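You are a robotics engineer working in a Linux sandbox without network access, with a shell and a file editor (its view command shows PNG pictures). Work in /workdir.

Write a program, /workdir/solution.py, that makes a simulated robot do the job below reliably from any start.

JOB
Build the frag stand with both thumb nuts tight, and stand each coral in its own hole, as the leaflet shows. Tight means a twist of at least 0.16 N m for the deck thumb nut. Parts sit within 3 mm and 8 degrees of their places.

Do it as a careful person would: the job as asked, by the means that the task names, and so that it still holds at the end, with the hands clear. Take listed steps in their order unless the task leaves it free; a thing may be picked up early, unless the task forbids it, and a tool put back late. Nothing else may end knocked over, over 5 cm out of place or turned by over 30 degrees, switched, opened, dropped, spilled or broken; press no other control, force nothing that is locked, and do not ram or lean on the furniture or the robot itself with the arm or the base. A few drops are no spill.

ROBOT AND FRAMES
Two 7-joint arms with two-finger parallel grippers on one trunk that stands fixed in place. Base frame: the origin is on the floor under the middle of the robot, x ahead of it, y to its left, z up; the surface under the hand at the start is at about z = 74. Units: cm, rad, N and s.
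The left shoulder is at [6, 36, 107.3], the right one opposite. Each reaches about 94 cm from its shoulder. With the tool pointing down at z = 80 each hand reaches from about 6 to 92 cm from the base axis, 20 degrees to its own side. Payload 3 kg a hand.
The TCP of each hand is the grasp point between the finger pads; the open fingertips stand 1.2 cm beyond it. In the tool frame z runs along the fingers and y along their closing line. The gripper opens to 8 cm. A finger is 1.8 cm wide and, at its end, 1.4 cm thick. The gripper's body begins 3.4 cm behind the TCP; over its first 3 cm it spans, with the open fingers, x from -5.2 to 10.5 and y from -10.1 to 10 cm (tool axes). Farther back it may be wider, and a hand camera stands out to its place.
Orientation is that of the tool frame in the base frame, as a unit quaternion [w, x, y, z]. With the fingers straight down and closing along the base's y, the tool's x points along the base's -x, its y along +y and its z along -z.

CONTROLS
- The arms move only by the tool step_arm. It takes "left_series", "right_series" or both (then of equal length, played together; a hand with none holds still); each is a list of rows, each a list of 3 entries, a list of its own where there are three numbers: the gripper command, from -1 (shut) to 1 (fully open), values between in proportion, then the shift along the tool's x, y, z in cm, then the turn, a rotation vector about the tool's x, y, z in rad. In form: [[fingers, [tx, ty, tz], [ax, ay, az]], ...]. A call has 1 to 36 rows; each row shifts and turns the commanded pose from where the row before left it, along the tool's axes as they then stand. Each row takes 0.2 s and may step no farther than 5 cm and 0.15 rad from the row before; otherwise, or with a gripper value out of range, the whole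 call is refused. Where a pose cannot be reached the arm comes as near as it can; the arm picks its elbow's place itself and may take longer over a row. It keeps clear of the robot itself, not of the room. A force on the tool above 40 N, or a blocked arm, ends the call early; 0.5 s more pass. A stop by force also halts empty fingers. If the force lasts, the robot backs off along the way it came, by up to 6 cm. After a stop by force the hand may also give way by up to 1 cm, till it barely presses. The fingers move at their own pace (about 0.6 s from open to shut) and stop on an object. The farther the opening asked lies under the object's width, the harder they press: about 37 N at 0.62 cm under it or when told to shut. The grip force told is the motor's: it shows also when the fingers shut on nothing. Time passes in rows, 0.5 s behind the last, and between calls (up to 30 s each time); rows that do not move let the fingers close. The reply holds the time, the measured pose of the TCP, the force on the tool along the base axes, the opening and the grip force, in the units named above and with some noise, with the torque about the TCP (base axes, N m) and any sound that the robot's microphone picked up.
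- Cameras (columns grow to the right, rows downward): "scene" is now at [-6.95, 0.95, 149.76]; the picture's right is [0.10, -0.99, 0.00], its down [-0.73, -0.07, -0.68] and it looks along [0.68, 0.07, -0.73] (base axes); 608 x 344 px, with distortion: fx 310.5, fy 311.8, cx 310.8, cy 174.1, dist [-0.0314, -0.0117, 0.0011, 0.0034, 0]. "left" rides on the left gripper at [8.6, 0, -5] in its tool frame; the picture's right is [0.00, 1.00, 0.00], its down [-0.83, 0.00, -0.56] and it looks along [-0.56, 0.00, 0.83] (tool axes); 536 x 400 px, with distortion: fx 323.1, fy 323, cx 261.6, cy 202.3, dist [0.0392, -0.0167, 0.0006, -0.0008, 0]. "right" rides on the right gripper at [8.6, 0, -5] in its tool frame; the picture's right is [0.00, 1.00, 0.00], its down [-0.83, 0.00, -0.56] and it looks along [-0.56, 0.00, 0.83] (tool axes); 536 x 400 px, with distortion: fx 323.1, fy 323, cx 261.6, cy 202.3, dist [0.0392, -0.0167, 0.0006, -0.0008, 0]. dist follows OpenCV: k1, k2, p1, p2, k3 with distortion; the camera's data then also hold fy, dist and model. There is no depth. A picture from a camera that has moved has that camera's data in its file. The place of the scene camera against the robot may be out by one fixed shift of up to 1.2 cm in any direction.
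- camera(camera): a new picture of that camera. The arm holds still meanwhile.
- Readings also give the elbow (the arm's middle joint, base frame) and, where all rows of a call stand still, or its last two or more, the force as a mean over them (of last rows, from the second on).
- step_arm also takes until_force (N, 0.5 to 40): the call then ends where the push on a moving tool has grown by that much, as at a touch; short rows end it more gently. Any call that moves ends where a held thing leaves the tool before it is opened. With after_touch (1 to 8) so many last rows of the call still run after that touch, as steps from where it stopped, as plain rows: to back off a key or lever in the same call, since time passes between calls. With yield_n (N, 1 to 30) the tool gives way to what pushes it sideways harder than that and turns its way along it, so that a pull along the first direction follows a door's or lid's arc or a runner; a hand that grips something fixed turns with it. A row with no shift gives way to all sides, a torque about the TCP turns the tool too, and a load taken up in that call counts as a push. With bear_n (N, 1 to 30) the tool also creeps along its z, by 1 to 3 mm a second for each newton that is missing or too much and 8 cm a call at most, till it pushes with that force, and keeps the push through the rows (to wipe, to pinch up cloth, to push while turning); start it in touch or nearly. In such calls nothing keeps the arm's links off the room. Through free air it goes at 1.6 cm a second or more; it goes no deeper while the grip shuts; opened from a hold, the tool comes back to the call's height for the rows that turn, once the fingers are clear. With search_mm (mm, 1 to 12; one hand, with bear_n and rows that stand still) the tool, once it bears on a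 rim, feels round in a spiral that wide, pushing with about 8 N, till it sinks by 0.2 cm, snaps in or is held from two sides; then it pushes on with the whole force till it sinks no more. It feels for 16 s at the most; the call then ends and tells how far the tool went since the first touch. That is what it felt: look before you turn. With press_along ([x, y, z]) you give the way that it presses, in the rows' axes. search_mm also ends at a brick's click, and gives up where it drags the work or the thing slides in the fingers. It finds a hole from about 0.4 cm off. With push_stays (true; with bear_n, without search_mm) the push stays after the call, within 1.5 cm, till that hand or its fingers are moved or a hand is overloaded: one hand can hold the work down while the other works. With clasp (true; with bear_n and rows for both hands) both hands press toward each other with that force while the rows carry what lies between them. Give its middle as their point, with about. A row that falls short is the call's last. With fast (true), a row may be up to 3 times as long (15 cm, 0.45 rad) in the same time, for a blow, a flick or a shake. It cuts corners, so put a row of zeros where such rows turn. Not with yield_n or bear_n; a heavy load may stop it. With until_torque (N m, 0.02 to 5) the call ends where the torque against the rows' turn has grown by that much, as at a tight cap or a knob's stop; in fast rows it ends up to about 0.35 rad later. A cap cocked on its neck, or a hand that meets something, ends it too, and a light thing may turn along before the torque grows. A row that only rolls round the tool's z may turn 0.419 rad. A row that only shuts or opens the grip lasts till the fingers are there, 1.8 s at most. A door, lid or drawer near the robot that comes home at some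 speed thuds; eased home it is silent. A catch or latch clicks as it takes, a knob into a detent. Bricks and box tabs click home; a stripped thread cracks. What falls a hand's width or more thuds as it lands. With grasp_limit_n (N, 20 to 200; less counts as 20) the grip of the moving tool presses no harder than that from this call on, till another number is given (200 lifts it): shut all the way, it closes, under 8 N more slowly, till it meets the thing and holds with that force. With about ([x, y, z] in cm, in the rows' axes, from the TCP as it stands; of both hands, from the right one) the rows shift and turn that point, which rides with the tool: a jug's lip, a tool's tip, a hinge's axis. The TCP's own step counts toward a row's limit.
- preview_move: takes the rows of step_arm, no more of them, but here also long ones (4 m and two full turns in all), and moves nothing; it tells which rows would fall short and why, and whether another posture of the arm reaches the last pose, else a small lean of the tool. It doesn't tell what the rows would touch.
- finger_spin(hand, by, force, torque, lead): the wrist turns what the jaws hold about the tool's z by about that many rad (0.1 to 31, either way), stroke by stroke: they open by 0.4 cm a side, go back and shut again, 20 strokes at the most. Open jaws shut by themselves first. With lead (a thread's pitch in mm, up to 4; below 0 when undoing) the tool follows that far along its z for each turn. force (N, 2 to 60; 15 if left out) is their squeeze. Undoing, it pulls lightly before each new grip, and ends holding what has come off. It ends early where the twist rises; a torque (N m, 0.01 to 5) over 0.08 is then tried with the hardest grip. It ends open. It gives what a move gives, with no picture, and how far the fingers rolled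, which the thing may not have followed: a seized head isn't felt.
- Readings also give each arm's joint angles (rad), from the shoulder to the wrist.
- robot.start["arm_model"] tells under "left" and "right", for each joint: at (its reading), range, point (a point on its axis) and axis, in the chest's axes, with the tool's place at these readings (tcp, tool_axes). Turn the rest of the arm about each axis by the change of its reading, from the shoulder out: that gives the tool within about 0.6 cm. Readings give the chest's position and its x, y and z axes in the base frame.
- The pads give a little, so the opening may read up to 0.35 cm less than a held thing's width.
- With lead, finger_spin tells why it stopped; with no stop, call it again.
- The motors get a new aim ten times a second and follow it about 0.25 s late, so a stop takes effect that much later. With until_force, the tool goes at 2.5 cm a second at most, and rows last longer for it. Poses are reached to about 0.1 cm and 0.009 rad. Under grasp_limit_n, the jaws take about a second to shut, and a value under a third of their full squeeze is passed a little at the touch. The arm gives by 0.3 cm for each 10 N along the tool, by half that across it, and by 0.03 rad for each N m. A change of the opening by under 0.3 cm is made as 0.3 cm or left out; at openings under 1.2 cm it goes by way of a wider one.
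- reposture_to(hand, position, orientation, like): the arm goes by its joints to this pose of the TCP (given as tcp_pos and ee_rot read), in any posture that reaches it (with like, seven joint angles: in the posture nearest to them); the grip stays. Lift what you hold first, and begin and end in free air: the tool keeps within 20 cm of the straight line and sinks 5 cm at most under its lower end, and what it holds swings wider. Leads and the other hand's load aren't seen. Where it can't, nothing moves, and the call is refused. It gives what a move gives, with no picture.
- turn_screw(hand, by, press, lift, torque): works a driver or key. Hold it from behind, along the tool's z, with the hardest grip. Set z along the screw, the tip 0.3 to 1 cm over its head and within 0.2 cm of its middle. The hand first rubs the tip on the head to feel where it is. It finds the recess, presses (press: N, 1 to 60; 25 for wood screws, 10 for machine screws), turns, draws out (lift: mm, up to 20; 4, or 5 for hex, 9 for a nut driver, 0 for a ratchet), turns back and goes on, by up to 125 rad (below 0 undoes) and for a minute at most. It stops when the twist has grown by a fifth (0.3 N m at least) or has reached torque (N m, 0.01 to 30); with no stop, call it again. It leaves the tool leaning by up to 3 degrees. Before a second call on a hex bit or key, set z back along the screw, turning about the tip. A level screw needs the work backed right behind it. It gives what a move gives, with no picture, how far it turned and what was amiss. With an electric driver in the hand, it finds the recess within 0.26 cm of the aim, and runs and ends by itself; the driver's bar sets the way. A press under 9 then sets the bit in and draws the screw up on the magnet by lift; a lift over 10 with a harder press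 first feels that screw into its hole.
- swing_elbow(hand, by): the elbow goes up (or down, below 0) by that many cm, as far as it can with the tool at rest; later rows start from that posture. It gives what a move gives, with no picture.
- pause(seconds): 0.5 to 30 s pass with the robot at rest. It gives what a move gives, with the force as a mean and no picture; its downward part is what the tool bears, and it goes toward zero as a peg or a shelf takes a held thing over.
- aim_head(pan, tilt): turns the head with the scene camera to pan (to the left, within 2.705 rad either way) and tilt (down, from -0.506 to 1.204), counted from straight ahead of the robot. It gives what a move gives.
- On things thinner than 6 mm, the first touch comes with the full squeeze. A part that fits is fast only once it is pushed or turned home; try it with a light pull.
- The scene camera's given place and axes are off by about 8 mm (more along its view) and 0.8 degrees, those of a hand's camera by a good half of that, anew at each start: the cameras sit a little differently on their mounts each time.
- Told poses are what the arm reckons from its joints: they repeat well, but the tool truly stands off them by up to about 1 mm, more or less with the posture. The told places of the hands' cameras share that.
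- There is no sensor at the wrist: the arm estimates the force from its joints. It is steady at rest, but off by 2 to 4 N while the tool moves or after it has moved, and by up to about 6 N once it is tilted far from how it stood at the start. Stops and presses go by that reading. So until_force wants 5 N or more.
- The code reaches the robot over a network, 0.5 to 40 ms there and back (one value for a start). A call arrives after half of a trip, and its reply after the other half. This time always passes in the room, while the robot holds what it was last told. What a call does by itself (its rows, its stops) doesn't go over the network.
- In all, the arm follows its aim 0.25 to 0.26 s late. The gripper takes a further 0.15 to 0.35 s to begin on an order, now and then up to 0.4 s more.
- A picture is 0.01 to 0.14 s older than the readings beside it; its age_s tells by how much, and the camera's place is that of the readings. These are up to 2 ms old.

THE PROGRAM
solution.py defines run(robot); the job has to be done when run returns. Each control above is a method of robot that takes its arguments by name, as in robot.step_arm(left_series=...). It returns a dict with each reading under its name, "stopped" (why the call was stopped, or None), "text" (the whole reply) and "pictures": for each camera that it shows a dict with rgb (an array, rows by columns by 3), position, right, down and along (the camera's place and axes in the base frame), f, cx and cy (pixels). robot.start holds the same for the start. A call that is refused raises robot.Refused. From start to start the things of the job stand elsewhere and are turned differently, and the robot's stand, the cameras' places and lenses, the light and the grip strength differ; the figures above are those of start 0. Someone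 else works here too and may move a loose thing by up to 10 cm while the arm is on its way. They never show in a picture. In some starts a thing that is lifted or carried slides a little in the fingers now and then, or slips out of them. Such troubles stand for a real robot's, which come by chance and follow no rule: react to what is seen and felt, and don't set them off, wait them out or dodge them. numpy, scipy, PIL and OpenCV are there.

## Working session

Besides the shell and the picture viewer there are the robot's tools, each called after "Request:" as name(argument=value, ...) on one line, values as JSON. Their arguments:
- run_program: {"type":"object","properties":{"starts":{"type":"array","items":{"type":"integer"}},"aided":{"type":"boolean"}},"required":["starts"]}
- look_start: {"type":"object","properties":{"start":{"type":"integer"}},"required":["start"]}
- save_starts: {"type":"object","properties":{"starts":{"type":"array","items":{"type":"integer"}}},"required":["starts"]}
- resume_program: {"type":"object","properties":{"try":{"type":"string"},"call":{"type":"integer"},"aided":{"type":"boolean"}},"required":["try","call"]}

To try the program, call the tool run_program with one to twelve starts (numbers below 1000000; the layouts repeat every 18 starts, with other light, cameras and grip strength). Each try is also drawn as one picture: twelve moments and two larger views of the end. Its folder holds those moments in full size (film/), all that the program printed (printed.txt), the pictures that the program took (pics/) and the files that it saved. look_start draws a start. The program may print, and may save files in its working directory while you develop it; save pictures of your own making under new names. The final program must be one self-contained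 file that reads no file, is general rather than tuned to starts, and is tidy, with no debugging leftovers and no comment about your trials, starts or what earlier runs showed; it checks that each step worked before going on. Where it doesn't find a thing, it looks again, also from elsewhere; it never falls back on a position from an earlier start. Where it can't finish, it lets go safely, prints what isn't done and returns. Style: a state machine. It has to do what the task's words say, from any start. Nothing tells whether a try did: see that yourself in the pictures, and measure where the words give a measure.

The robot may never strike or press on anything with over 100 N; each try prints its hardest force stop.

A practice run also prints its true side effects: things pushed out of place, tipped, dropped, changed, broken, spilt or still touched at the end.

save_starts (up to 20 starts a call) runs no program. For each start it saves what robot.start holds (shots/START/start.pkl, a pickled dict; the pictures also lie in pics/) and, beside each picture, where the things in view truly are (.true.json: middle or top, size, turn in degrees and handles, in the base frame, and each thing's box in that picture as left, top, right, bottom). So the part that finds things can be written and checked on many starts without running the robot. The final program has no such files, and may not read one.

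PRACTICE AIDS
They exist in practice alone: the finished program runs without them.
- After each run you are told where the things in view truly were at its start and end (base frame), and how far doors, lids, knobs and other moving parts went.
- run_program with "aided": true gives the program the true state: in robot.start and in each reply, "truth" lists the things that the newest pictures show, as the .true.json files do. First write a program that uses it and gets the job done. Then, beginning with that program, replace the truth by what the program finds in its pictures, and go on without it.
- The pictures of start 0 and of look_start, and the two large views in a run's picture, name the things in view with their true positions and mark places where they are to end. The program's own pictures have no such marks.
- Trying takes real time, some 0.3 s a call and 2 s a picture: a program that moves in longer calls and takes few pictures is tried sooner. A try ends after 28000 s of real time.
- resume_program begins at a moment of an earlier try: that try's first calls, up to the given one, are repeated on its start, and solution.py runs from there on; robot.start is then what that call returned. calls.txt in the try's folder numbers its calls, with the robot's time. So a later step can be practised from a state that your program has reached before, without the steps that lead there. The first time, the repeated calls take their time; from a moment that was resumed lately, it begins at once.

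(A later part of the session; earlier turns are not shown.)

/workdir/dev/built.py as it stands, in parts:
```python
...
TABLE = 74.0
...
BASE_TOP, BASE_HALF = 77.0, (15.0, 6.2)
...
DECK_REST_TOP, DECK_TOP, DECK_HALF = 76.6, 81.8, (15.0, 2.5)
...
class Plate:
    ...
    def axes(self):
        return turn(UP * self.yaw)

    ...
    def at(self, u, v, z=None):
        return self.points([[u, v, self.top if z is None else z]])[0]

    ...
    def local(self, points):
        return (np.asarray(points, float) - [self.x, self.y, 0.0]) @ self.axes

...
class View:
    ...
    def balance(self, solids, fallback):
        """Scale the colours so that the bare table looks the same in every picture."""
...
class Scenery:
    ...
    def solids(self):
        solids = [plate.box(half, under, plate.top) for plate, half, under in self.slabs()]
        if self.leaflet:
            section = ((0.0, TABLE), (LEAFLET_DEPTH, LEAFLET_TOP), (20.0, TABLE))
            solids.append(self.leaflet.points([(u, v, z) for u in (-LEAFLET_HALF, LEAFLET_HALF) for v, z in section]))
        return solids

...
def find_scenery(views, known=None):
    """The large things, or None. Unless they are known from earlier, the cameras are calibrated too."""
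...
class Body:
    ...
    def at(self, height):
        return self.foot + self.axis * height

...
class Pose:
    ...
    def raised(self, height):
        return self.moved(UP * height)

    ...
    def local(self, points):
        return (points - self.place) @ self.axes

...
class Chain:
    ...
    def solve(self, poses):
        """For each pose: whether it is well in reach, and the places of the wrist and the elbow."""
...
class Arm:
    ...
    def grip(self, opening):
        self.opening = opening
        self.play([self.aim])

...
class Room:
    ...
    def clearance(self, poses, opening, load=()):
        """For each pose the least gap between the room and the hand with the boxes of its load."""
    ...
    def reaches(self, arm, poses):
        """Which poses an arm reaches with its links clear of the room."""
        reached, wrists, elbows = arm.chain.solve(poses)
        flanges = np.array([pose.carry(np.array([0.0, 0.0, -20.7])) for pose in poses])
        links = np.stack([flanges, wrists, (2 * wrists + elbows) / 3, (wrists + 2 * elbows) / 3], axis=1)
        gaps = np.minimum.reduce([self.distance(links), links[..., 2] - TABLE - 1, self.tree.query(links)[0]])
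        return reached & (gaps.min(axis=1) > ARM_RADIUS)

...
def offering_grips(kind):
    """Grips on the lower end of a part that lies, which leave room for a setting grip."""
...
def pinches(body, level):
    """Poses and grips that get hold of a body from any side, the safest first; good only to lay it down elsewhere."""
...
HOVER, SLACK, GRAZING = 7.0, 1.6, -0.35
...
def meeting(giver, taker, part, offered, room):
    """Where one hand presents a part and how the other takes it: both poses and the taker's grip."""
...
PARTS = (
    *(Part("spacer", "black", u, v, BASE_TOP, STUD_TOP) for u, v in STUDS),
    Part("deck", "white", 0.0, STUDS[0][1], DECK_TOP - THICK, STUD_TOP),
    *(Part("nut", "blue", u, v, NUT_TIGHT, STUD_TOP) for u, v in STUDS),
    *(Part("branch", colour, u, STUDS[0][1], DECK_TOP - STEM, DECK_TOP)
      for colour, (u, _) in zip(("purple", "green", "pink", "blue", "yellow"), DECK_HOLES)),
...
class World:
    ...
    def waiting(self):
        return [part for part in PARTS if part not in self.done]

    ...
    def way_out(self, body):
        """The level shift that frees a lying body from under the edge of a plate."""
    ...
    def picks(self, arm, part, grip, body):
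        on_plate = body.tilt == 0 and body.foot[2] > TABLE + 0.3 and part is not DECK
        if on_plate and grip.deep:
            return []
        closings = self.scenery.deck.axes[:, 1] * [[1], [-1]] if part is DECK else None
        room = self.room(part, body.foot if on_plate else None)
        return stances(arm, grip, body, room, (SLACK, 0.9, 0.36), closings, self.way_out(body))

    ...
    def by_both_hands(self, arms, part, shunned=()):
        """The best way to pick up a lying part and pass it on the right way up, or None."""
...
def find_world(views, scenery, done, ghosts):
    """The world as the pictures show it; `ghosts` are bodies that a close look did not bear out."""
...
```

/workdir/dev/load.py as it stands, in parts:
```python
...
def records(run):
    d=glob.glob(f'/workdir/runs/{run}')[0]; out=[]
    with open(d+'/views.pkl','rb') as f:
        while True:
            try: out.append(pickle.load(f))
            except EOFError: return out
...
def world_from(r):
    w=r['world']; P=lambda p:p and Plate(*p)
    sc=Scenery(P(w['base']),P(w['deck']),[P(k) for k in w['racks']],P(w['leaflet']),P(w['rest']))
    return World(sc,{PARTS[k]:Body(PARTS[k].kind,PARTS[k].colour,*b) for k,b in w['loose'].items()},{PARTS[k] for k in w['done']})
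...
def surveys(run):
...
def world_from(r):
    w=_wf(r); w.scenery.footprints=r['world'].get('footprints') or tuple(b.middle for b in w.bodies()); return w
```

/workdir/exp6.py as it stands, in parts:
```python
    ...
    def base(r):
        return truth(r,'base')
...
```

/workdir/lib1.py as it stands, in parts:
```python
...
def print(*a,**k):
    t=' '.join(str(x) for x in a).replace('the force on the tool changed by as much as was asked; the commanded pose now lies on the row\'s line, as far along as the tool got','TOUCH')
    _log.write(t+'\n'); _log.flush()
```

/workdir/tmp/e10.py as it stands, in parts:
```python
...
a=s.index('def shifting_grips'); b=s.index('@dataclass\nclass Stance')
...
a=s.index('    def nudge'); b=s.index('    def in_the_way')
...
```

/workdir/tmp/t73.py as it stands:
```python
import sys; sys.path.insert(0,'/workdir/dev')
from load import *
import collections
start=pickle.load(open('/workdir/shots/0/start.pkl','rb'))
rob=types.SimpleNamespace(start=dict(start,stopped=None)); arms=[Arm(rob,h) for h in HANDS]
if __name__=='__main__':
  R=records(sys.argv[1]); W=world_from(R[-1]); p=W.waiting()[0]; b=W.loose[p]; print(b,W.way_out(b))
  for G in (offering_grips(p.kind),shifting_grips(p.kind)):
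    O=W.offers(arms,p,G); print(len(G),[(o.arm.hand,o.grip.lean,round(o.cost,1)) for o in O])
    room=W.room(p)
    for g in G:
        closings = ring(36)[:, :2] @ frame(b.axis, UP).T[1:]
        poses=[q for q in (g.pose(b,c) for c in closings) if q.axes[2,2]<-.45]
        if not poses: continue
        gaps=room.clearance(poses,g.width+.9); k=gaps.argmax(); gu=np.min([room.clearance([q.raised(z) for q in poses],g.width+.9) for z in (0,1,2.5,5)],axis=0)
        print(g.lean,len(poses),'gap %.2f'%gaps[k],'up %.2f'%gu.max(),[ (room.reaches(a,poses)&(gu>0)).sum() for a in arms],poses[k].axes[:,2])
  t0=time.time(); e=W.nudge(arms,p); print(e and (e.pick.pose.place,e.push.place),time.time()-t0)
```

```bash
cd /workdir/tmp; cat ../dev/load.py; cat ../dev/debug.py
```

```text
import sys,glob,pickle,types,time,numpy as np,cv2
np.set_printoptions(precision=2,suppress=True,linewidth=170)
src=''.join(open(f).read() for f in sorted(glob.glob('/workdir/dev/p[0-9]*.py')))
import os
open(f'/workdir/dev/built{os.getpid()}.tmp','w').write(src); os.replace(f'/workdir/dev/built{os.getpid()}.tmp','/workdir/dev/built.py'); sys.dont_write_bytecode=True
sys.path.insert(0,'/workdir/dev')
import built as S
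from built import *
def q2R(q): return Rotation.from_quat([q[1],q[2],q[3],q[0]]).as_matrix()
FILES={int(f.split('start')[1].split('/')[0]):f for f in sorted(glob.glob('/workdir/runs/01[16]_*/data.pkl'))}
STARTS=[s for s in FILES if s>=54]+[48,49,50,51,53]
def survey(s,tags=('s',)):
    d=pickle.load(open(FILES[s],'rb'))
    mounts={h:np.zeros(6) for h in HANDS}; views=[]; truth={}
    for x in d:
        for t in x['truth']:
            k=t['name']
            if k in('deck spacer','deck thumb nut'):
                L=truth.setdefault(k,[])
                if not any(np.linalg.norm(np.subtract(o['centre'],t['centre']))<1 for o in L): L.append(t)
            else: truth[k]=t
        h=x['cam']
        if h=='scene' or (tags and x['tag'] not in tags): continue
        r=x['readings']
        v=View(x['pic'],h,mounts[h],np.array(r[h+'_tcp_pos']),q2R(r[h+'_ee_rot']),r[h+'_width']); v.tag=x['tag']
        v.correct(18); v.balance([],np.ones(3,np.float32)/255); views.append(v)
    return views,truth
def bgr(rgb): return np.clip(rgb[...,::-1]*255,0,255).astype(np.uint8).copy()
def sheet(ims,cols,out='/workdir/tmp/a.png',scale=1):
    H=max(i.shape[0] for i in ims); W=max(i.shape[1] for i in ims)
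    ims=[cv2.copyMakeBorder(i if i.ndim==3 else cv2.cvtColor(i,8),0,H-i.shape[0],0,W-i.shape[1],0) for i in ims]
    while len(ims)%cols: ims.append(np.zeros_like(ims[0]))
    im=np.vstack([np.hstack(ims[i:i+cols]) for i in range(0,len(ims),cols)])
    if scale!=1: im=cv2.resize(im,None,fx=scale,fy=scale,interpolation=cv2.INTER_AREA if scale<1 else cv2.INTER_CUBIC)
    cv2.imwrite(out,im)
def scene_of(s,tags=('s',)):
    views,truth=survey(s,tags)
    import os; c=f'/workdir/tmp/scene{s}.pkl'
    if os.path.exists(c):
        sc,m=pickle.load(open(c,'rb'))
        for v in views: v.mount[:]=m[v.hand]; v.correct()
    else:
        sv=[v for v in views if v.tag=='s']
        deck,racks=find_white_plates(sv,True); sc=Scenery(find_base(sv),deck,racks,None); sc.leaflet=find_leaflet(sv,sc.solids())
        pickle.dump((sc,{v.hand:v.mount for v in views}),open(c,'wb'))
    for v in views: v.correct(); v.balance(sc.solids(),v.gain)
    return views,truth,sc
KINDS={'red':['dome'],'orange':['polyp'],'yellow':['branch','dome'],'green':['branch','polyp'],'teal':['dome'],'blue':['branch','nut','nut'],'purple':['branch','polyp'],'pink':['branch'],'black':['spacer','spacer']}
def true_of(truth,colour,kind):
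    return truth['deck spacer'] if kind=='spacer' else truth['deck thumb nut'] if kind=='nut' else [truth[f'{colour} {kind} coral']]
def outline(v,b,im,k=1,off=(0,0),col=(0,0,255)):
    a1,a2=across(b.axis); R=ring(28)
    for z0,z1,r,*_ in SHAPES[b.kind]:
        P=np.concatenate([b.at(z)+r*(R[:,:1]*a1+R[:,1:2]*a2) for z in (z0,z1)])
        q=((v.project(P)-off+.5)*k-.5)
        cv2.polylines(im,[cv2.convexHull(np.round(q).astype(np.int32))],True,col,1)
def crop(v,p,bodies=(),cm=4.5,size=200):
    r=int(cm*323/np.linalg.norm(v.place-p)); c=v.project(p).round().astype(int)
    im=cv2.copyMakeBorder(bgr(v.rgb),900,900,900,900,0)[c[1]+900-r:c[1]+900+r,c[0]+900-r:c[0]+900+r]
    if im.size==0: return np.zeros((size,size,3),np.uint8)
    im=cv2.resize(im,(size,size),interpolation=cv2.INTER_CUBIC)
    for b in bodies: outline(v,b,im,size/(2*r),c-r)
    return im
def records(run):
    d=glob.glob(f'/workdir/runs/{run}')[0]; out=[]
    with open(d+'/views.pkl','rb') as f:
        while True:
            try: out.append(pickle.load(f))
            except EOFError: return out
def view_of(r,mount=None):
    pic=dict(r['cam'],rgb=cv2.imdecode(r['png'],1))
    v=View(pic,r['hand'],r['mount'].copy() if mount is None else mount,r['tcp'],r['tool'],r['width']); v.gain=r['gain']; return v
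def world_from(r):
    w=r['world']; P=lambda p:p and Plate(*p)
    sc=Scenery(P(w['base']),P(w['deck']),[P(k) for k in w['racks']],P(w['leaflet']),P(w['rest']))
    return World(sc,{PARTS[k]:Body(PARTS[k].kind,PARTS[k].colour,*b) for k,b in w['loose'].items()},{PARTS[k] for k in w['done']})
def full_view(r):
    v=view_of(r); w=world_from(r); things=[b.skin() for b in w.bodies()]
    if r['held'] and r['arm']==r['hand']:
        p=PARTS[r['part']]; g=Grip(*r['grip']); P=Pose(r['tcp'],r['tool'])
        things.append(P.carry(box_corners(*g.boxes(p)[0])) if p is DECK else g.body(p,P).skin())
    v.clear=v.free&~v.cover(things,4); return v,w
def tru(r,name,near=None):
    T=[t for t in (r['truth'] or []) if t['name']==name]
    return min(T,key=lambda t:0 if near is None else np.linalg.norm(near-t['centre'])) if T else None
import itertools
def surveys(run):
    R=records(run); out=[]
    for k,G in itertools.groupby(enumerate(R),lambda x:x[1]['state']):
        G=list(G)
        if k=='survey':
            G=G[:20 if G[0][0]==0 else 16]; nxt=R[min(G[-1][0]+1,len(R)-1)]
            mounts={h:next((r['mount'] for r in R[::-1] if r['hand']==h)).copy() for h in HANDS}
            truth={}
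            for _,r in G:
                for t in r['truth'] or []:
                    L=truth.setdefault(t['name'],[])
                    if not any(np.linalg.norm(np.subtract(o['centre'],t['centre']))<1 for o in L): L.append(t)
            out.append((G[0][0],[view_of(r,mounts[r['hand']]) for _,r in G],world_from(G[0][1]) if G[0][1]['world'] else None,truth))
    return out
_wf=world_from
def world_from(r):
    w=_wf(r); w.scenery.footprints=r['world'].get('footprints') or tuple(b.middle for b in w.bodies()); return w


# ---------------------------------------------------------------- DEV LOGGING (not part of the solution)
import pickle as _pk, time as _time, copy as _copy, sys as _sys, traceback as _tb
np.set_printoptions(precision=2, suppress=True, linewidth=200)
_log = open('log.txt', 'w'); _dump = open('views.pkl', 'wb'); _D = dict(t=0.0, truth=None, job=None, state='', calls=0, pics=0)
def _L(*a):
    _log.write('%6.1f c%d ' % (_D['t'], _D['calls']) + ' '.join(str(x) for x in a).replace('np.float64', '') + '\n'); _log.flush()
class _Proxy:
    def __init__(s, r):
        s._r = r; s.Refused = r.Refused; s.start = dict(r.start)
        if 'arm_model' not in s.start:
            rep = r.pause(seconds=.5); s.start.update(rep); s.start.update(_MODEL)
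    def __getattr__(s, name):
        f = getattr(s._r, name)
        def call(**kw):
            _D['calls'] += 1
            rep = f(**kw); _D['t'] = rep.get('time_s', _D['t'])
            if name == 'preview_move':
                _D['calls'] -= 0
                if 'every row is in reach' not in rep['text']: _L('   PREVIEW', rep['text'][:300].replace('\n', ' '))
                return rep
            if name == 'camera':
                _D['truth'] = rep.get('truth'); return rep
            if name == 'finger_spin' and 'fingers rolled' not in rep:
                _L('   KEYS', list(rep)); rep['fingers rolled'] = float(rep['text'].split('fingers rolled:')[1].split()[0])
            hs = [h for h in HANDS if h + '_series' in kw or kw.get('hand') == h]
            extra = [l for l in rep['text'].split('\n') if l and not l.startswith(('left', 'right', 'chest', 'head', 'time', 'stopped', 'truth'))]
            opts = {k: v for k, v in kw.items() if not k.endswith('series') and k not in ('press_along', 'hand')}
            st = (rep['stopped'] or '').replace("the force on the tool changed by as much as was asked; the commanded pose now lies on the row's line, as far along as the tool got", 'TOUCH')
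            _L('   .', name[:4], *[f"{h[0]} n{len(kw.get(h + '_series', []))} p{rep[h + '_tcp_pos']} f{rep[h + '_force']} tz{rep[h + '_ft_torque'][2]} w{rep[h + '_width']} q7 {rep[h + '_joint angles'][6]} q3 {rep[h + '_joint angles'][2]:.1f}" for h in hs], opts or '', st[:150], str(extra)[:200] if extra else '')
            e = _D['job'] and _D['job'].errand
            if _D['truth'] and e and _D['state'] == 'tighten' and name == 'finger_spin':
                _D['calls'] += 1; _D['truth'] = s._r.camera(camera=e.arm.hand).get('truth'); t = _true('deck thumb nut', e.arm.pose.place); b = _true('frag stand base')
                _L('   nut', t and (t['centre'], t['yaw'], t['tilt']), 'base', b and (b['centre'], b['yaw']), rep.get('fingers rolled'), st[:40])
            return rep
        return call
def _name(p): return {'spacer': 'deck spacer', 'nut': 'deck thumb nut', 'deck': 'upper deck'}.get(p.kind, f'{p.colour} {p.kind} coral')
def _true(name, near=None):
    T = [t for t in (_D['truth'] or []) if t['name'] == name]
    return min(T, key=lambda t: 0 if near is None else np.linalg.norm(near - t['centre'])) if T else None
def _cmp(body, part):
    t = _true(_name(part), body.middle)
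    return f"err {body.middle - t['centre']} tilt {math.degrees(body.tilt):.0f}/{t['tilt']} yaw {t['yaw']}" if t else 'no truth'
_look0 = Arm.look
def _look(s, solids):
    v = _look0(s, solids); j = _D['job']; e = j.errand
    rec = dict(state=_D['state'], call=_D['calls'], t=_D['t'], hand=v.hand, tcp=v.tcp, tool=v.tool, width=v.opening, mount=v.mount.copy(), gain=v.gain, truth=_D['truth'],
               png=cv2.imencode('.png', v.raw)[1], cam=dict(position=v.told_place, right=v.told_axes[:, 0], down=v.told_axes[:, 1], along=v.told_axes[:, 2], f=v.lens[0, 0], fy=v.lens[1, 1], cx=v.lens[0, 2], cy=v.lens[1, 2], dist=v.dist),
               held=j.held, part=e and PARTS.index(e.part), arm=e and e.arm.hand, grip=e and (e.grip.foot, e.grip.axis, e.grip.width), body=e and (e.body.foot, e.body.axis), world=_plain(j.world),
               arms=[(a.pose.place, a.pose.axes, a.width) for a in j.arms])
    _pk.dump(rec, _dump); _dump.flush(); _L('   pic', _D['pics'], v.hand); _D['pics'] += 1
    return v
Arm.look = _look
def _plain(w):
    if not w: return None
    P = lambda p: p and (p.x, p.y, p.yaw, p.top); sc = w.scenery
    return dict(base=P(sc.base), deck=P(sc.deck), racks=[P(r) for r in sc.racks], leaflet=P(sc.leaflet), rest=P(sc.rest), footprints=sc.footprints, loose={PARTS.index(p): (b.foot, b.axis) for p, b in w.loose.items()}, done=[PARTS.index(p) for p in w.done])
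_track0 = track_plate
def track_plate(*a):
    r = _track0(*a); _D['share'] = round(float(r[1]), 2); return r
_held0 = sight_held
def sight_held(*a):
    r = _held0(*a); _D['hshare'] = round(float(r[1]), 2); return r
_again0 = find_again
def find_again(*a, **k):
    r = _again0(*a, **k); _D['score'] = round(float(r[1]), 2); return r
_refine0 = refine
def refine(*a, **k):
    r = _refine0(*a, **k); _D['score'] = round(float(r[1]), 2); return r
def _wrap(name, after=None, state=True):
    f = getattr(Job, name)
    def g(s, *a, **k):
        _D['job'] = s; c0 = _time.process_time()
        if state: _D['state'] = name; _L('==', name, s.errand.part if s.errand else '')
        try: r = f(s, *a, **k)
        except Exception as x:
            if state: _L('!! TROUBLE', name, x, 'score', _D.get('score'), 'share', _D.get('share'), 'hshare', _D.get('hshare'))
            if not isinstance(x, (Trouble, s.robot.Refused)): _L(_tb.format_exc())
            raise
        if after: after(s, r, *a)
        if state and _time.process_time() - c0 > 4: _L('   cpu %.0f' % (_time.process_time() - c0))
        return r
    g.__name__ = name; setattr(Job, name, g)
def _a_choose(s, r):
    e = s.errand
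    if e: _L('   plan', e.part, e.arm.hand, 'lean', e.grip.lean, 'cost %.1f' % e.cost, 'open', e.pick.opening, 'at', e.body.foot, 'tilt %.0f' % math.degrees(e.body.tilt), 'MEET' if e.meeting else 'SHIFT' if not e.seat else 'home' if e.seat.final else ('RACK' if e.seat.plate else 'TABLE', e.seat.body(e.part).foot))
def _a_survey(s, r):
    if s.world: _L('   world', s.world.scenery, 'done', len(s.world.done), 'mounts', [a.mount * [1, 1, 1, 100, 100, 100] for a in s.arms], '\n', [(str(p)[:12], b.foot, round(b.tilt, 1)) for p, b in s.world.loose.items()])
def _a_sight(s, r): _L('   sight', 'ok' if r else 'SHIFTED', 'score', _D.get('score'), _cmp(s.errand.body, s.errand.part) if s.errand.part is not DECK else '')
def _a_follow(s, r, plate, *a):
    t = _true('frag stand base' if plate is s.world.scenery.base else 'upper deck' if plate is s.world.scenery.deck else 'coral holder', plate.at(0, 0))
    _L('   follow', np.array([plate.x, plate.y, math.degrees(plate.yaw)]), 'share', _D.get('share'), t and (np.array([plate.x, plate.y]) - t['centre'][:2], t['yaw']))
_load0 = Job.sight_load
def _load(s, views):
    e = s.errand; g = e.grip; P = e.arm.pose; r = _load0(s, views); b = e.grip.body(e.part, P); t = _true(_name(e.part), b.middle)
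    _L('   load share', _D['hshare'], 'moved', e.grip.foot - g.foot, (e.grip.axis - g.axis)[:2], *(('toolerr', (b.middle - t['centre']) @ P.axes, 'tilt %.0f/%s' % (math.degrees(b.tilt), t['tilt'])) if t else ()))
    return r
Job.sight_load = _load
def _a_down(s, r): _L('   height %.2f' % s.height(), '->', r.__name__)
def _a_letgo(s, r):
    e = s.errand; _L('   placed', 'score', _D.get('score'), _cmp(e.seat.body(e.part), e.part) if e.seat and e.part is not DECK else '')
def _a_carry(s, r): _L('   put cost %.1f' % s.errand.put.cost, 'open', s.errand.put.opening)
for _n in ('approach', 'take', 'lift', 'pass_on', 'stow', 'line_up', 'back_off', 'run_down', 'tighten', 'recover', 'shed', 'finish'): _wrap(_n)
_wrap('choose', _a_choose); _wrap('survey', _a_survey); _wrap('set_down', _a_down); _wrap('start_nut', _a_down); _wrap('let_go', _a_letgo); _wrap('carry', _a_carry)
_wrap('bears_twist', lambda s, r: _L('   bears', r, 'turns %.2f' % (s.turned[s.errand.part] / math.tau)), False); _wrap('sight_part', _a_sight, False); _wrap('follow', _a_follow, False)
def run(robot):
    Job(_Proxy(robot)).run()
```

```bash
cd /workdir/tmp; cat > t90.py <<'E'
from t73 import *
k,views,known,truth=surveys(sys.argv[1])[-1]
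sc=find_scenery(views,known.scenery)
for v in views: v.balance(sc.solids(),v.gain)
W=find_world(views,sc,known.done,[])
pickle.dump(W,open('W90.pkl','wb'))
p=W.waiting()[0]; b=W.loose[p]; print(p,b,W.way_out(b))
print('local',W.scenery.base.local(b.foot),W.scenery.base.local(b.at(4)), BASE_HALF, DECK_HALF)
room=W.room(p)
P=pinches(b,TABLE); print(len(P))
poses=[q for q,g in P]
out=[]
for q,g in P:
    if g.width+0.36>8: continue
    gaps=room.clearance([q.raised(z) for z in (0,1,2.5,5,7)],g.width+0.36)
    r=[bool(room.reaches(a,[q,q.raised(HOVER)]).all()) for a in arms]
    r0=[bool(a.chain.solve([q,q.raised(HOVER)])[0].all()) for a in arms]
    out.append((gaps.min(),gaps.round(2),r,r0,q.axes[:,2].round(2),q.axes[:,0].round(2),round(g.cost,2)))
out.sort(key=lambda o:-o[0])
for o in out[:8]: print(o[1:])
print()
for o in [o for o in out if any(o[3])][:12]: print(o[1:])
print(arms[0].chain.low,arms[0].chain.high)
E
python t90.py 041_start168
```

```text
red dome coral Body(kind='dome', colour='red', foot=array([78.95,  5.88, 76.35]), axis=array([-0.7 ,  0.6 , -0.38])) [0. 0. 0.]
local [-11.18  10.58  76.35] [-13.37   7.6   74.82] (15.0, 6.2) (15.0, 2.5)
1728
(array([1.43, 1.9 , 2.6 , 2.7 , 2.94]), [False, False], [False, False], array([-0.62,  0.17, -0.76]), array([-0.74,  0.2 ,  0.64]), np.float64(1.3))
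(array([1.4 , 1.78, 2.39, 2.3 , 2.57]), [False, False], [False, False], array([-0.62,  0.17, -0.76]), array([-0.74,  0.2 ,  0.64]), np.float64(1.68))
(array([1.3 , 1.49, 2.09, 1.9 , 2.22]), [False, False], [False, False], array([-0.62,  0.17, -0.76]), array([-0.74,  0.2 ,  0.64]), np.float64(1.55))
(array([1.09, 1.09, 1.82, 1.49, 1.89]), [False, False], [False, False], array([-0.62,  0.17, -0.76]), array([-0.74,  0.2 ,  0.64]), np.float64(0.97))
(array([1.07, 1.55, 2.66, 2.83, 3.04]), [False, False], [False, False], array([-0.64,  0.  , -0.76]), array([-0.76,  0.  ,  0.64]), np.float64(1.31))
(array([0.98, 1.26, 1.93, 1.64, 2.01]), [False, False], [False, False], array([-0.62, -0.17, -0.76]), array([-0.74, -0.2 ,  0.64]), np.float64(1.25))
(array([0.87, 1.32, 1.69, 1.76, 1.85]), [False, False], [False, False], array([-0.45,  0.  , -0.89]), array([ 0.89, -0.  , -0.45]), np.float64(1.29))
(array([1.15, 0.84, 1.24, 2.05, 2.35]), [False, False], [False, False], array([-0.56,  0.32, -0.76]), array([-0.66,  0.38,  0.64]), np.float64(1.49))

(array([-0.38, -0.41, -0.02,  0.71,  0.68]), [True, False], [True, False], array([-0.13,  0.03, -0.99]), array([-0.96,  0.26,  0.13]), np.float64(1.08))
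(array([-0.65, -0.41, -0.08,  0.61,  0.64]), [True, False], [True, False], array([-0.13,  0.03, -0.99]), array([-0.96,  0.26,  0.13]), np.float64(0.89))
(array([-0.67, -0.67,  0.65,  1.04,  1.1 ]), [True, False], [True, False], array([ 0.,  0., -1.]), array([ 0.97, -0.26,  0.  ]), np.float64(1.24))
(array([-0.67, -0.4 ,  0.75,  1.04,  1.31]), [True, False], [True, False], array([ 0.,  0., -1.]), array([ 0.97, -0.26,  0.  ]), np.float64(1.46))
(array([-0.75, -0.7 ,  0.03, -0.03,  0.34]), [True, False], [True, False], array([-0.2 , -0.2 , -0.96]), array([ 0.68,  0.68, -0.28]), np.float64(1.13))
(array([-0.77,  0.17,  0.45,  0.77,  0.69]), [True, False], [True, False], array([-0.11, -0.06, -0.99]), array([ 0.86,  0.5 , -0.13]), np.float64(1.4))
(array([-0.77, -0.7 , -0.  , -0.03,  0.33]), [True, False], [True, False], array([-0.2 , -0.2 , -0.96]), array([ 0.68,  0.68, -0.28]), np.float64(1.14))
(array([-0.8 , -0.7 , -0.03, -0.03,  0.32]), [True, False], [True, False], array([-0.2 , -0.2 , -0.96]), array([ 0.68,  0.68, -0.28]), np.float64(1.18))
(array([-0.8 , -0.02,  0.42,  0.57,  0.53]), [True, False], [True, False], array([-0.11, -0.06, -0.99]), array([ 0.86,  0.5 , -0.13]), np.float64(1.36))
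(array([-0.8 , -0.82, -0.58, -0.3 ,  0.  ]), [True, False], [True, False], array([-0.  , -0.64, -0.76]), array([-0.  , -0.76,  0.64]), np.float64(1.07))
(array([-0.83,  0.06,  0.15,  0.53,  1.23]), [True, False], [True, False], array([-0.13, -0.03, -0.99]), array([ 0.96,  0.26, -0.13]), np.float64(1.41))
(array([-0.83, -0.22,  0.39,  0.37,  0.38]), [True, False], [True, False], array([-0.11, -0.06, -0.99]), array([ 0.86,  0.5 , -0.13]), np.float64(1.36))
[-2.86 -1.73 -2.86  0.1  -2.86 -0.58 -3.65] [2.86 1.73 2.86 3.04 2.86 3.12 2.08]
```

```bash
cd /workdir/tmp; cat > t91.py <<'E'
from t73 import *
R=records(sys.argv[1])
for c in map(int,sys.argv[2:]):
    r=next(r for r in R if r['call']>c); W=world_from(r); p=PARTS[r['part']]; b=W.loose[p]; print(c,p,b)
    for g in offering_grips(p.kind):
        P=[(a.hand,sorted(round(k.cost,1) for k in W.picks(a,p,g,b))[:1]) for a in arms]
        m=[bool(meeting(a,arms[1-i],p,g,W.room(p))) for i,a in enumerate(arms)]
        print('  ',g.lean,round(g.cost,2),P,m)
    e=W.by_both_hands(arms,p); print(e and (e.cost,e.grip.lean))
E
python t91.py 041_start170 572 953 | sed 's/np.float64//g'; grep -n "c5[789][0-9] \|c6[01][0-9] " ../runs/041_start170/log.txt | grep -v pic | cut -c1-200 | head -50
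```

```text
572 blue nut Body(kind='nut', colour='blue', foot=array([57.97, 33.66, 75.19]), axis=array([ 0.44,  0.9 , -0.01]))
   110 0.3 [('left', []), ('right', [])] [False, False]
   -110 0.3 [('left', []), ('right', [])] [False, False]
   90 0.5 [('left', [(0.3)]), ('right', [])] [False, False]
   -90 0.5 [('left', [(0.3)]), ('right', [])] [False, False]
   130 0.5 [('left', []), ('right', [])] [False, False]
   -130 0.5 [('left', []), ('right', [])] [True, True]
   110 0.75 [('left', [(0.0)]), ('right', [])] [False, False]
   -110 0.75 [('left', []), ('right', [])] [True, True]
   155 0.75 [('left', []), ('right', [])] [True, True]
   -155 0.75 [('left', []), ('right', [])] [True, True]
   90 0.95 [('left', [(0.0)]), ('right', [])] [False, False]
   -90 0.95 [('left', [(0.0)]), ('right', [])] [False, False]
   130 0.95 [('left', [(2.7)]), ('right', [])] [False, False]
   -130 0.95 [('left', []), ('right', [])] [True, True]
   180 1.0 [('left', []), ('right', [])] [True, True]
   155 1.2 [('left', []), ('right', [])] [True, True]
   -155 1.2 [('left', []), ('right', [])] [True, True]
   180 1.45 [('left', []), ('right', [])] [True, True]
None
953 blue nut Body(kind='nut', colour='blue', foot=array([58.  , 33.86, 75.22]), axis=array([ 0.48,  0.88, -0.03]))
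   110 0.3 [('left', []), ('right', [])] [False, False]
   -110 0.3 [('left', []), ('right', [])] [False, False]
   90 0.5 [('left', [(0.4)]), ('right', [])] [False, False]
   -90 0.5 [('left', [(0.4)]), ('right', [])] [False, False]
   130 0.5 [('left', []), ('right', [])] [False, False]
   -130 0.5 [('left', []), ('right', [])] [True, True]
   110 0.75 [('left', [(0.0)]), ('right', [])] [False, False]
   -110 0.75 [('left', [(0.0)]), ('right', [])] [True, True]
   155 0.75 [('left', []), ('right', [])] [True, True]
   -155 0.75 [('left', []), ('right', [])] [True, True]
   90 0.95 [('left', [(0.0)]), ('right', [])] [False, False]
   -90 0.95 [('left', [(0.0)]), ('right', [])] [False, False]
   130 0.95 [('left', [(1.6)]), ('right', [])] [False, False]
   -130 0.95 [('left', []), ('right', [])] [True, True]
   180 1.0 [('left', []), ('right', [])] [True, True]
   155 1.2 [('left', []), ('right', [])] [True, True]
   -155 1.2 [('left', []), ('right', [])] [True, True]
   180 1.45 [('left', []), ('right', [])] [True, True]
((0.7800748916642193), -110)
677: 778.4 c570    . step l n11 p[52.01, 47.95, 108.06] f[0.8, 1.6, 1.3] tz-0.1 w8.0 q7 0.206 q3 -0.2 r n11 p[50.13, -2.12, 106.12] f[2.6, 1.4, 0.3] tz-0.14 w8.0 q7 0.557 q3 0.2   
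680: 778.4 c572    world Scenery(base=Plate(x=(66.13840872994442), y=(-1.7590778884502345), yaw=(-1.5541566879015436), top=77.0), deck=Plate(x=(69.4379518924741), y=(-1.7041696139957345), yaw=(-1.5541
682: 778.4 c572    cpu 19
683: 778.4 c572 == choose 
684: 778.4 c572    plan blue nut left lean 98 cost 0.8 open 4.115931322870543 at [57.97 33.66 75.19] tilt 90 SHIFT
685: 778.4 c572 == approach blue nut
686: 800.7 c574    . step r n11 p[37.97, -49.92, 108.01] f[1.3, 0.5, -0.5] tz-0.1 w8.0 q7 -0.202 q3 -0.3   
687: 805.5 c576    . step l n21 p[62.43, 31.34, 84.63] f[1.8, 0.5, 2.0] tz0.06 w4.1 q7 -1.766 q3 0.1   
689: 806.9 c579    . step l n3 p[53.77, 36.47, 84.7] f[2.5, 0.9, 0.2] tz0.04 w4.1 q7 -1.819 q3 0.0   
691: 808.6 c582    . step l n2 p[58.07, 34.09, 82.63] f[1.6, 2.4, -0.9] tz0.02 w4.1 q7 -1.789 q3 -0.0   
693: 808.6 c584    sight ok score 0.94 err [0.04 0.11 0.04] tilt 90/90 yaw 154.0
694: 808.6 c584 == take blue nut
695: 811.3 c585    . step l n5 p[58.05, 34.2, 77.87] f[1.4, 0.9, 0.4] tz0.13 w4.1 q7 -1.747 q3 -0.0 {'until_force': 10.0}  
697: 811.3 c587    sight ok score 0.96 err [0.04 0.1  0.04] tilt 91/90 yaw 154.0
698: 812.3 c588    . step l n1 p[58.08, 34.21, 77.27] f[2.4, -1.0, 0.0] tz0.14 w4.1 q7 -1.742 q3 -0.0   
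699: 813.0 c589    . step l n1 p[58.05, 34.07, 77.22] f[1.4, -0.6, 0.4] tz0.07 w4.1 q7 -1.738 q3 -0.0   
700: 814.4 c590    . step l n4 p[58.06, 34.05, 75.69] f[0.8, 0.6, 2.7] tz0.17 w4.1 q7 -1.724 q3 -0.1 {'until_force': 8.0}  
701: 815.5 c591    . step l n1 p[58.06, 34.05, 75.68] f[0.9, 0.4, 2.6] tz0.2 w2.41 q7 -1.724 q3 -0.1   
702: 815.5 c591 == lift blue nut
703: 817.0 c592    . step l n5 p[58.01, 34.03, 78.28] f[2.8, 0.6, 0.1] tz-0.05 w2.41 q7 -1.742 q3 -0.0 {'until_force': 12.0}  
704: 817.9 c593    . step l n2 p[57.95, 34.07, 82.62] f[2.3, 1.9, 1.2] tz0.11 w2.41 q7 -1.78 q3 0.0   
705: 817.9 c593 == shed blue nut
706: 818.7 c595    . step l n1 p[58.03, 33.92, 82.9] f[1.0, 0.9, 1.1] tz0.08 w2.41 q7 -1.778 q3 0.0   
707: 826.1 c596    . step l n36 p[57.97, 33.92, 75.68] f[1.9, -0.5, 1.4] tz0.26 w2.41 q7 -1.707 q3 -0.0 {'until_force': 5.0} stopped in row 35 (left hand): TOUCH 
708: 827.0 c597    . step l n8 p[57.96, 33.92, 75.69] f[2.0, -0.5, 1.1] tz0.25 w2.41 q7 -1.707 q3 -0.0 {'until_force': 5.0} stopped in row 2 (left hand): TOUCH 
709: 828.0 c598    . step l n1 p[57.96, 33.92, 75.68] f[2.0, -0.4, 1.4] tz0.24 w3.61 q7 -1.707 q3 -0.0   
710: 830.2 c599    . step l n5 p[58.05, 33.88, 78.2] f[1.3, 1.0, -0.1] tz0.02 w3.61 q7 -1.726 q3 -0.0 {'until_force': 12.0}  
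711: 831.1 c600    . step l n2 p[58.02, 33.95, 82.64] f[-1.0, 0.3, 0.5] tz-0.05 w3.61 q7 -1.768 q3 0.0   
712: 831.1 c600 == survey 
713: 834.9 c602    . step l n16 p[38.17, 50.03, 107.97] f[2.3, -0.3, 2.7] tz0.04 w3.61 q7 -0.367 q3 -0.1   
714: 837.0 c603    . repo r n0 p[37.94, -49.95, 108.01] f[1.5, -0.1, -0.8] tz-0.19 w8.0 q7 -0.417 q3 0.0 {'position': [37.9925, -49.980000000000004, 108.0025], 'orientation': [-0.00024999982812521043,
715: 838.6 c604    . step l n3 p[44.13, 39.98, 107.98] f[3.1, 2.7, 0.9] tz0.02 w8.0 q7 -0.119 q3 0.1 r n3 p[44.07, -40.01, 107.98] f[0.5, 0.4, -0.2] tz-0.2 w8.0 q7 -0.147 q3 0.2   
718: 840.6 c607    . step l n6 p[41.97, 16.97, 103.09] f[1.8, 0.0, 0.4] tz0.16 w8.0 q7 -0.026 q3 0.4 r n6 p[42.02, -16.96, 103.0] f[0.5, -0.9, 0.5] tz-0.21 w8.0 q7 -0.044 q3 0.5   
721: 842.5 c610    . step l n7 p[56.07, 22.07, 102.08] f[3.5, -0.1, 0.8] tz-0.03 w8.0 q7 -0.852 q3 0.3 r n7 p[56.01, -22.07, 101.99] f[1.1, -1.0, -1.9] tz-0.08 w8.0 q7 -0.855 q3 0.4   
724: 844.6 c613    . step l n4 p[72.98, 22.03, 104.08] f[3.2, 0.7, 1.5] tz-0.05 w8.0 q7 -0.665 q3 0.2 r n4 p[73.08, -22.02, 103.97] f[0.7, -0.3, -0.1] tz-0.15 w8.0 q7 -0.628 q3 0.3   
727: 848.2 c616    . step l n11 p[69.99, 46.09, 111.91] f[0.8, -1.5, 0.3] tz0.0 w8.0 q7 0.079 q3 -0.0 r n11 p[70.02, -45.99, 111.99] f[2.7, 1.7, 0.5] tz-0.05 w8.0 q7 0.11 q3 0.1   
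730: 850.6 c619    . step l n8 p[56.1, 29.99, 102.98] f[1.8, -0.2, 1.8] tz0.13 w8.0 q7 1.129 q3 0.0 r n8 p[55.98, -30.07, 102.92] f[1.9, -0.7, 1.1] tz-0.04 w8.0 q7 1.124 q3 0.2   
```

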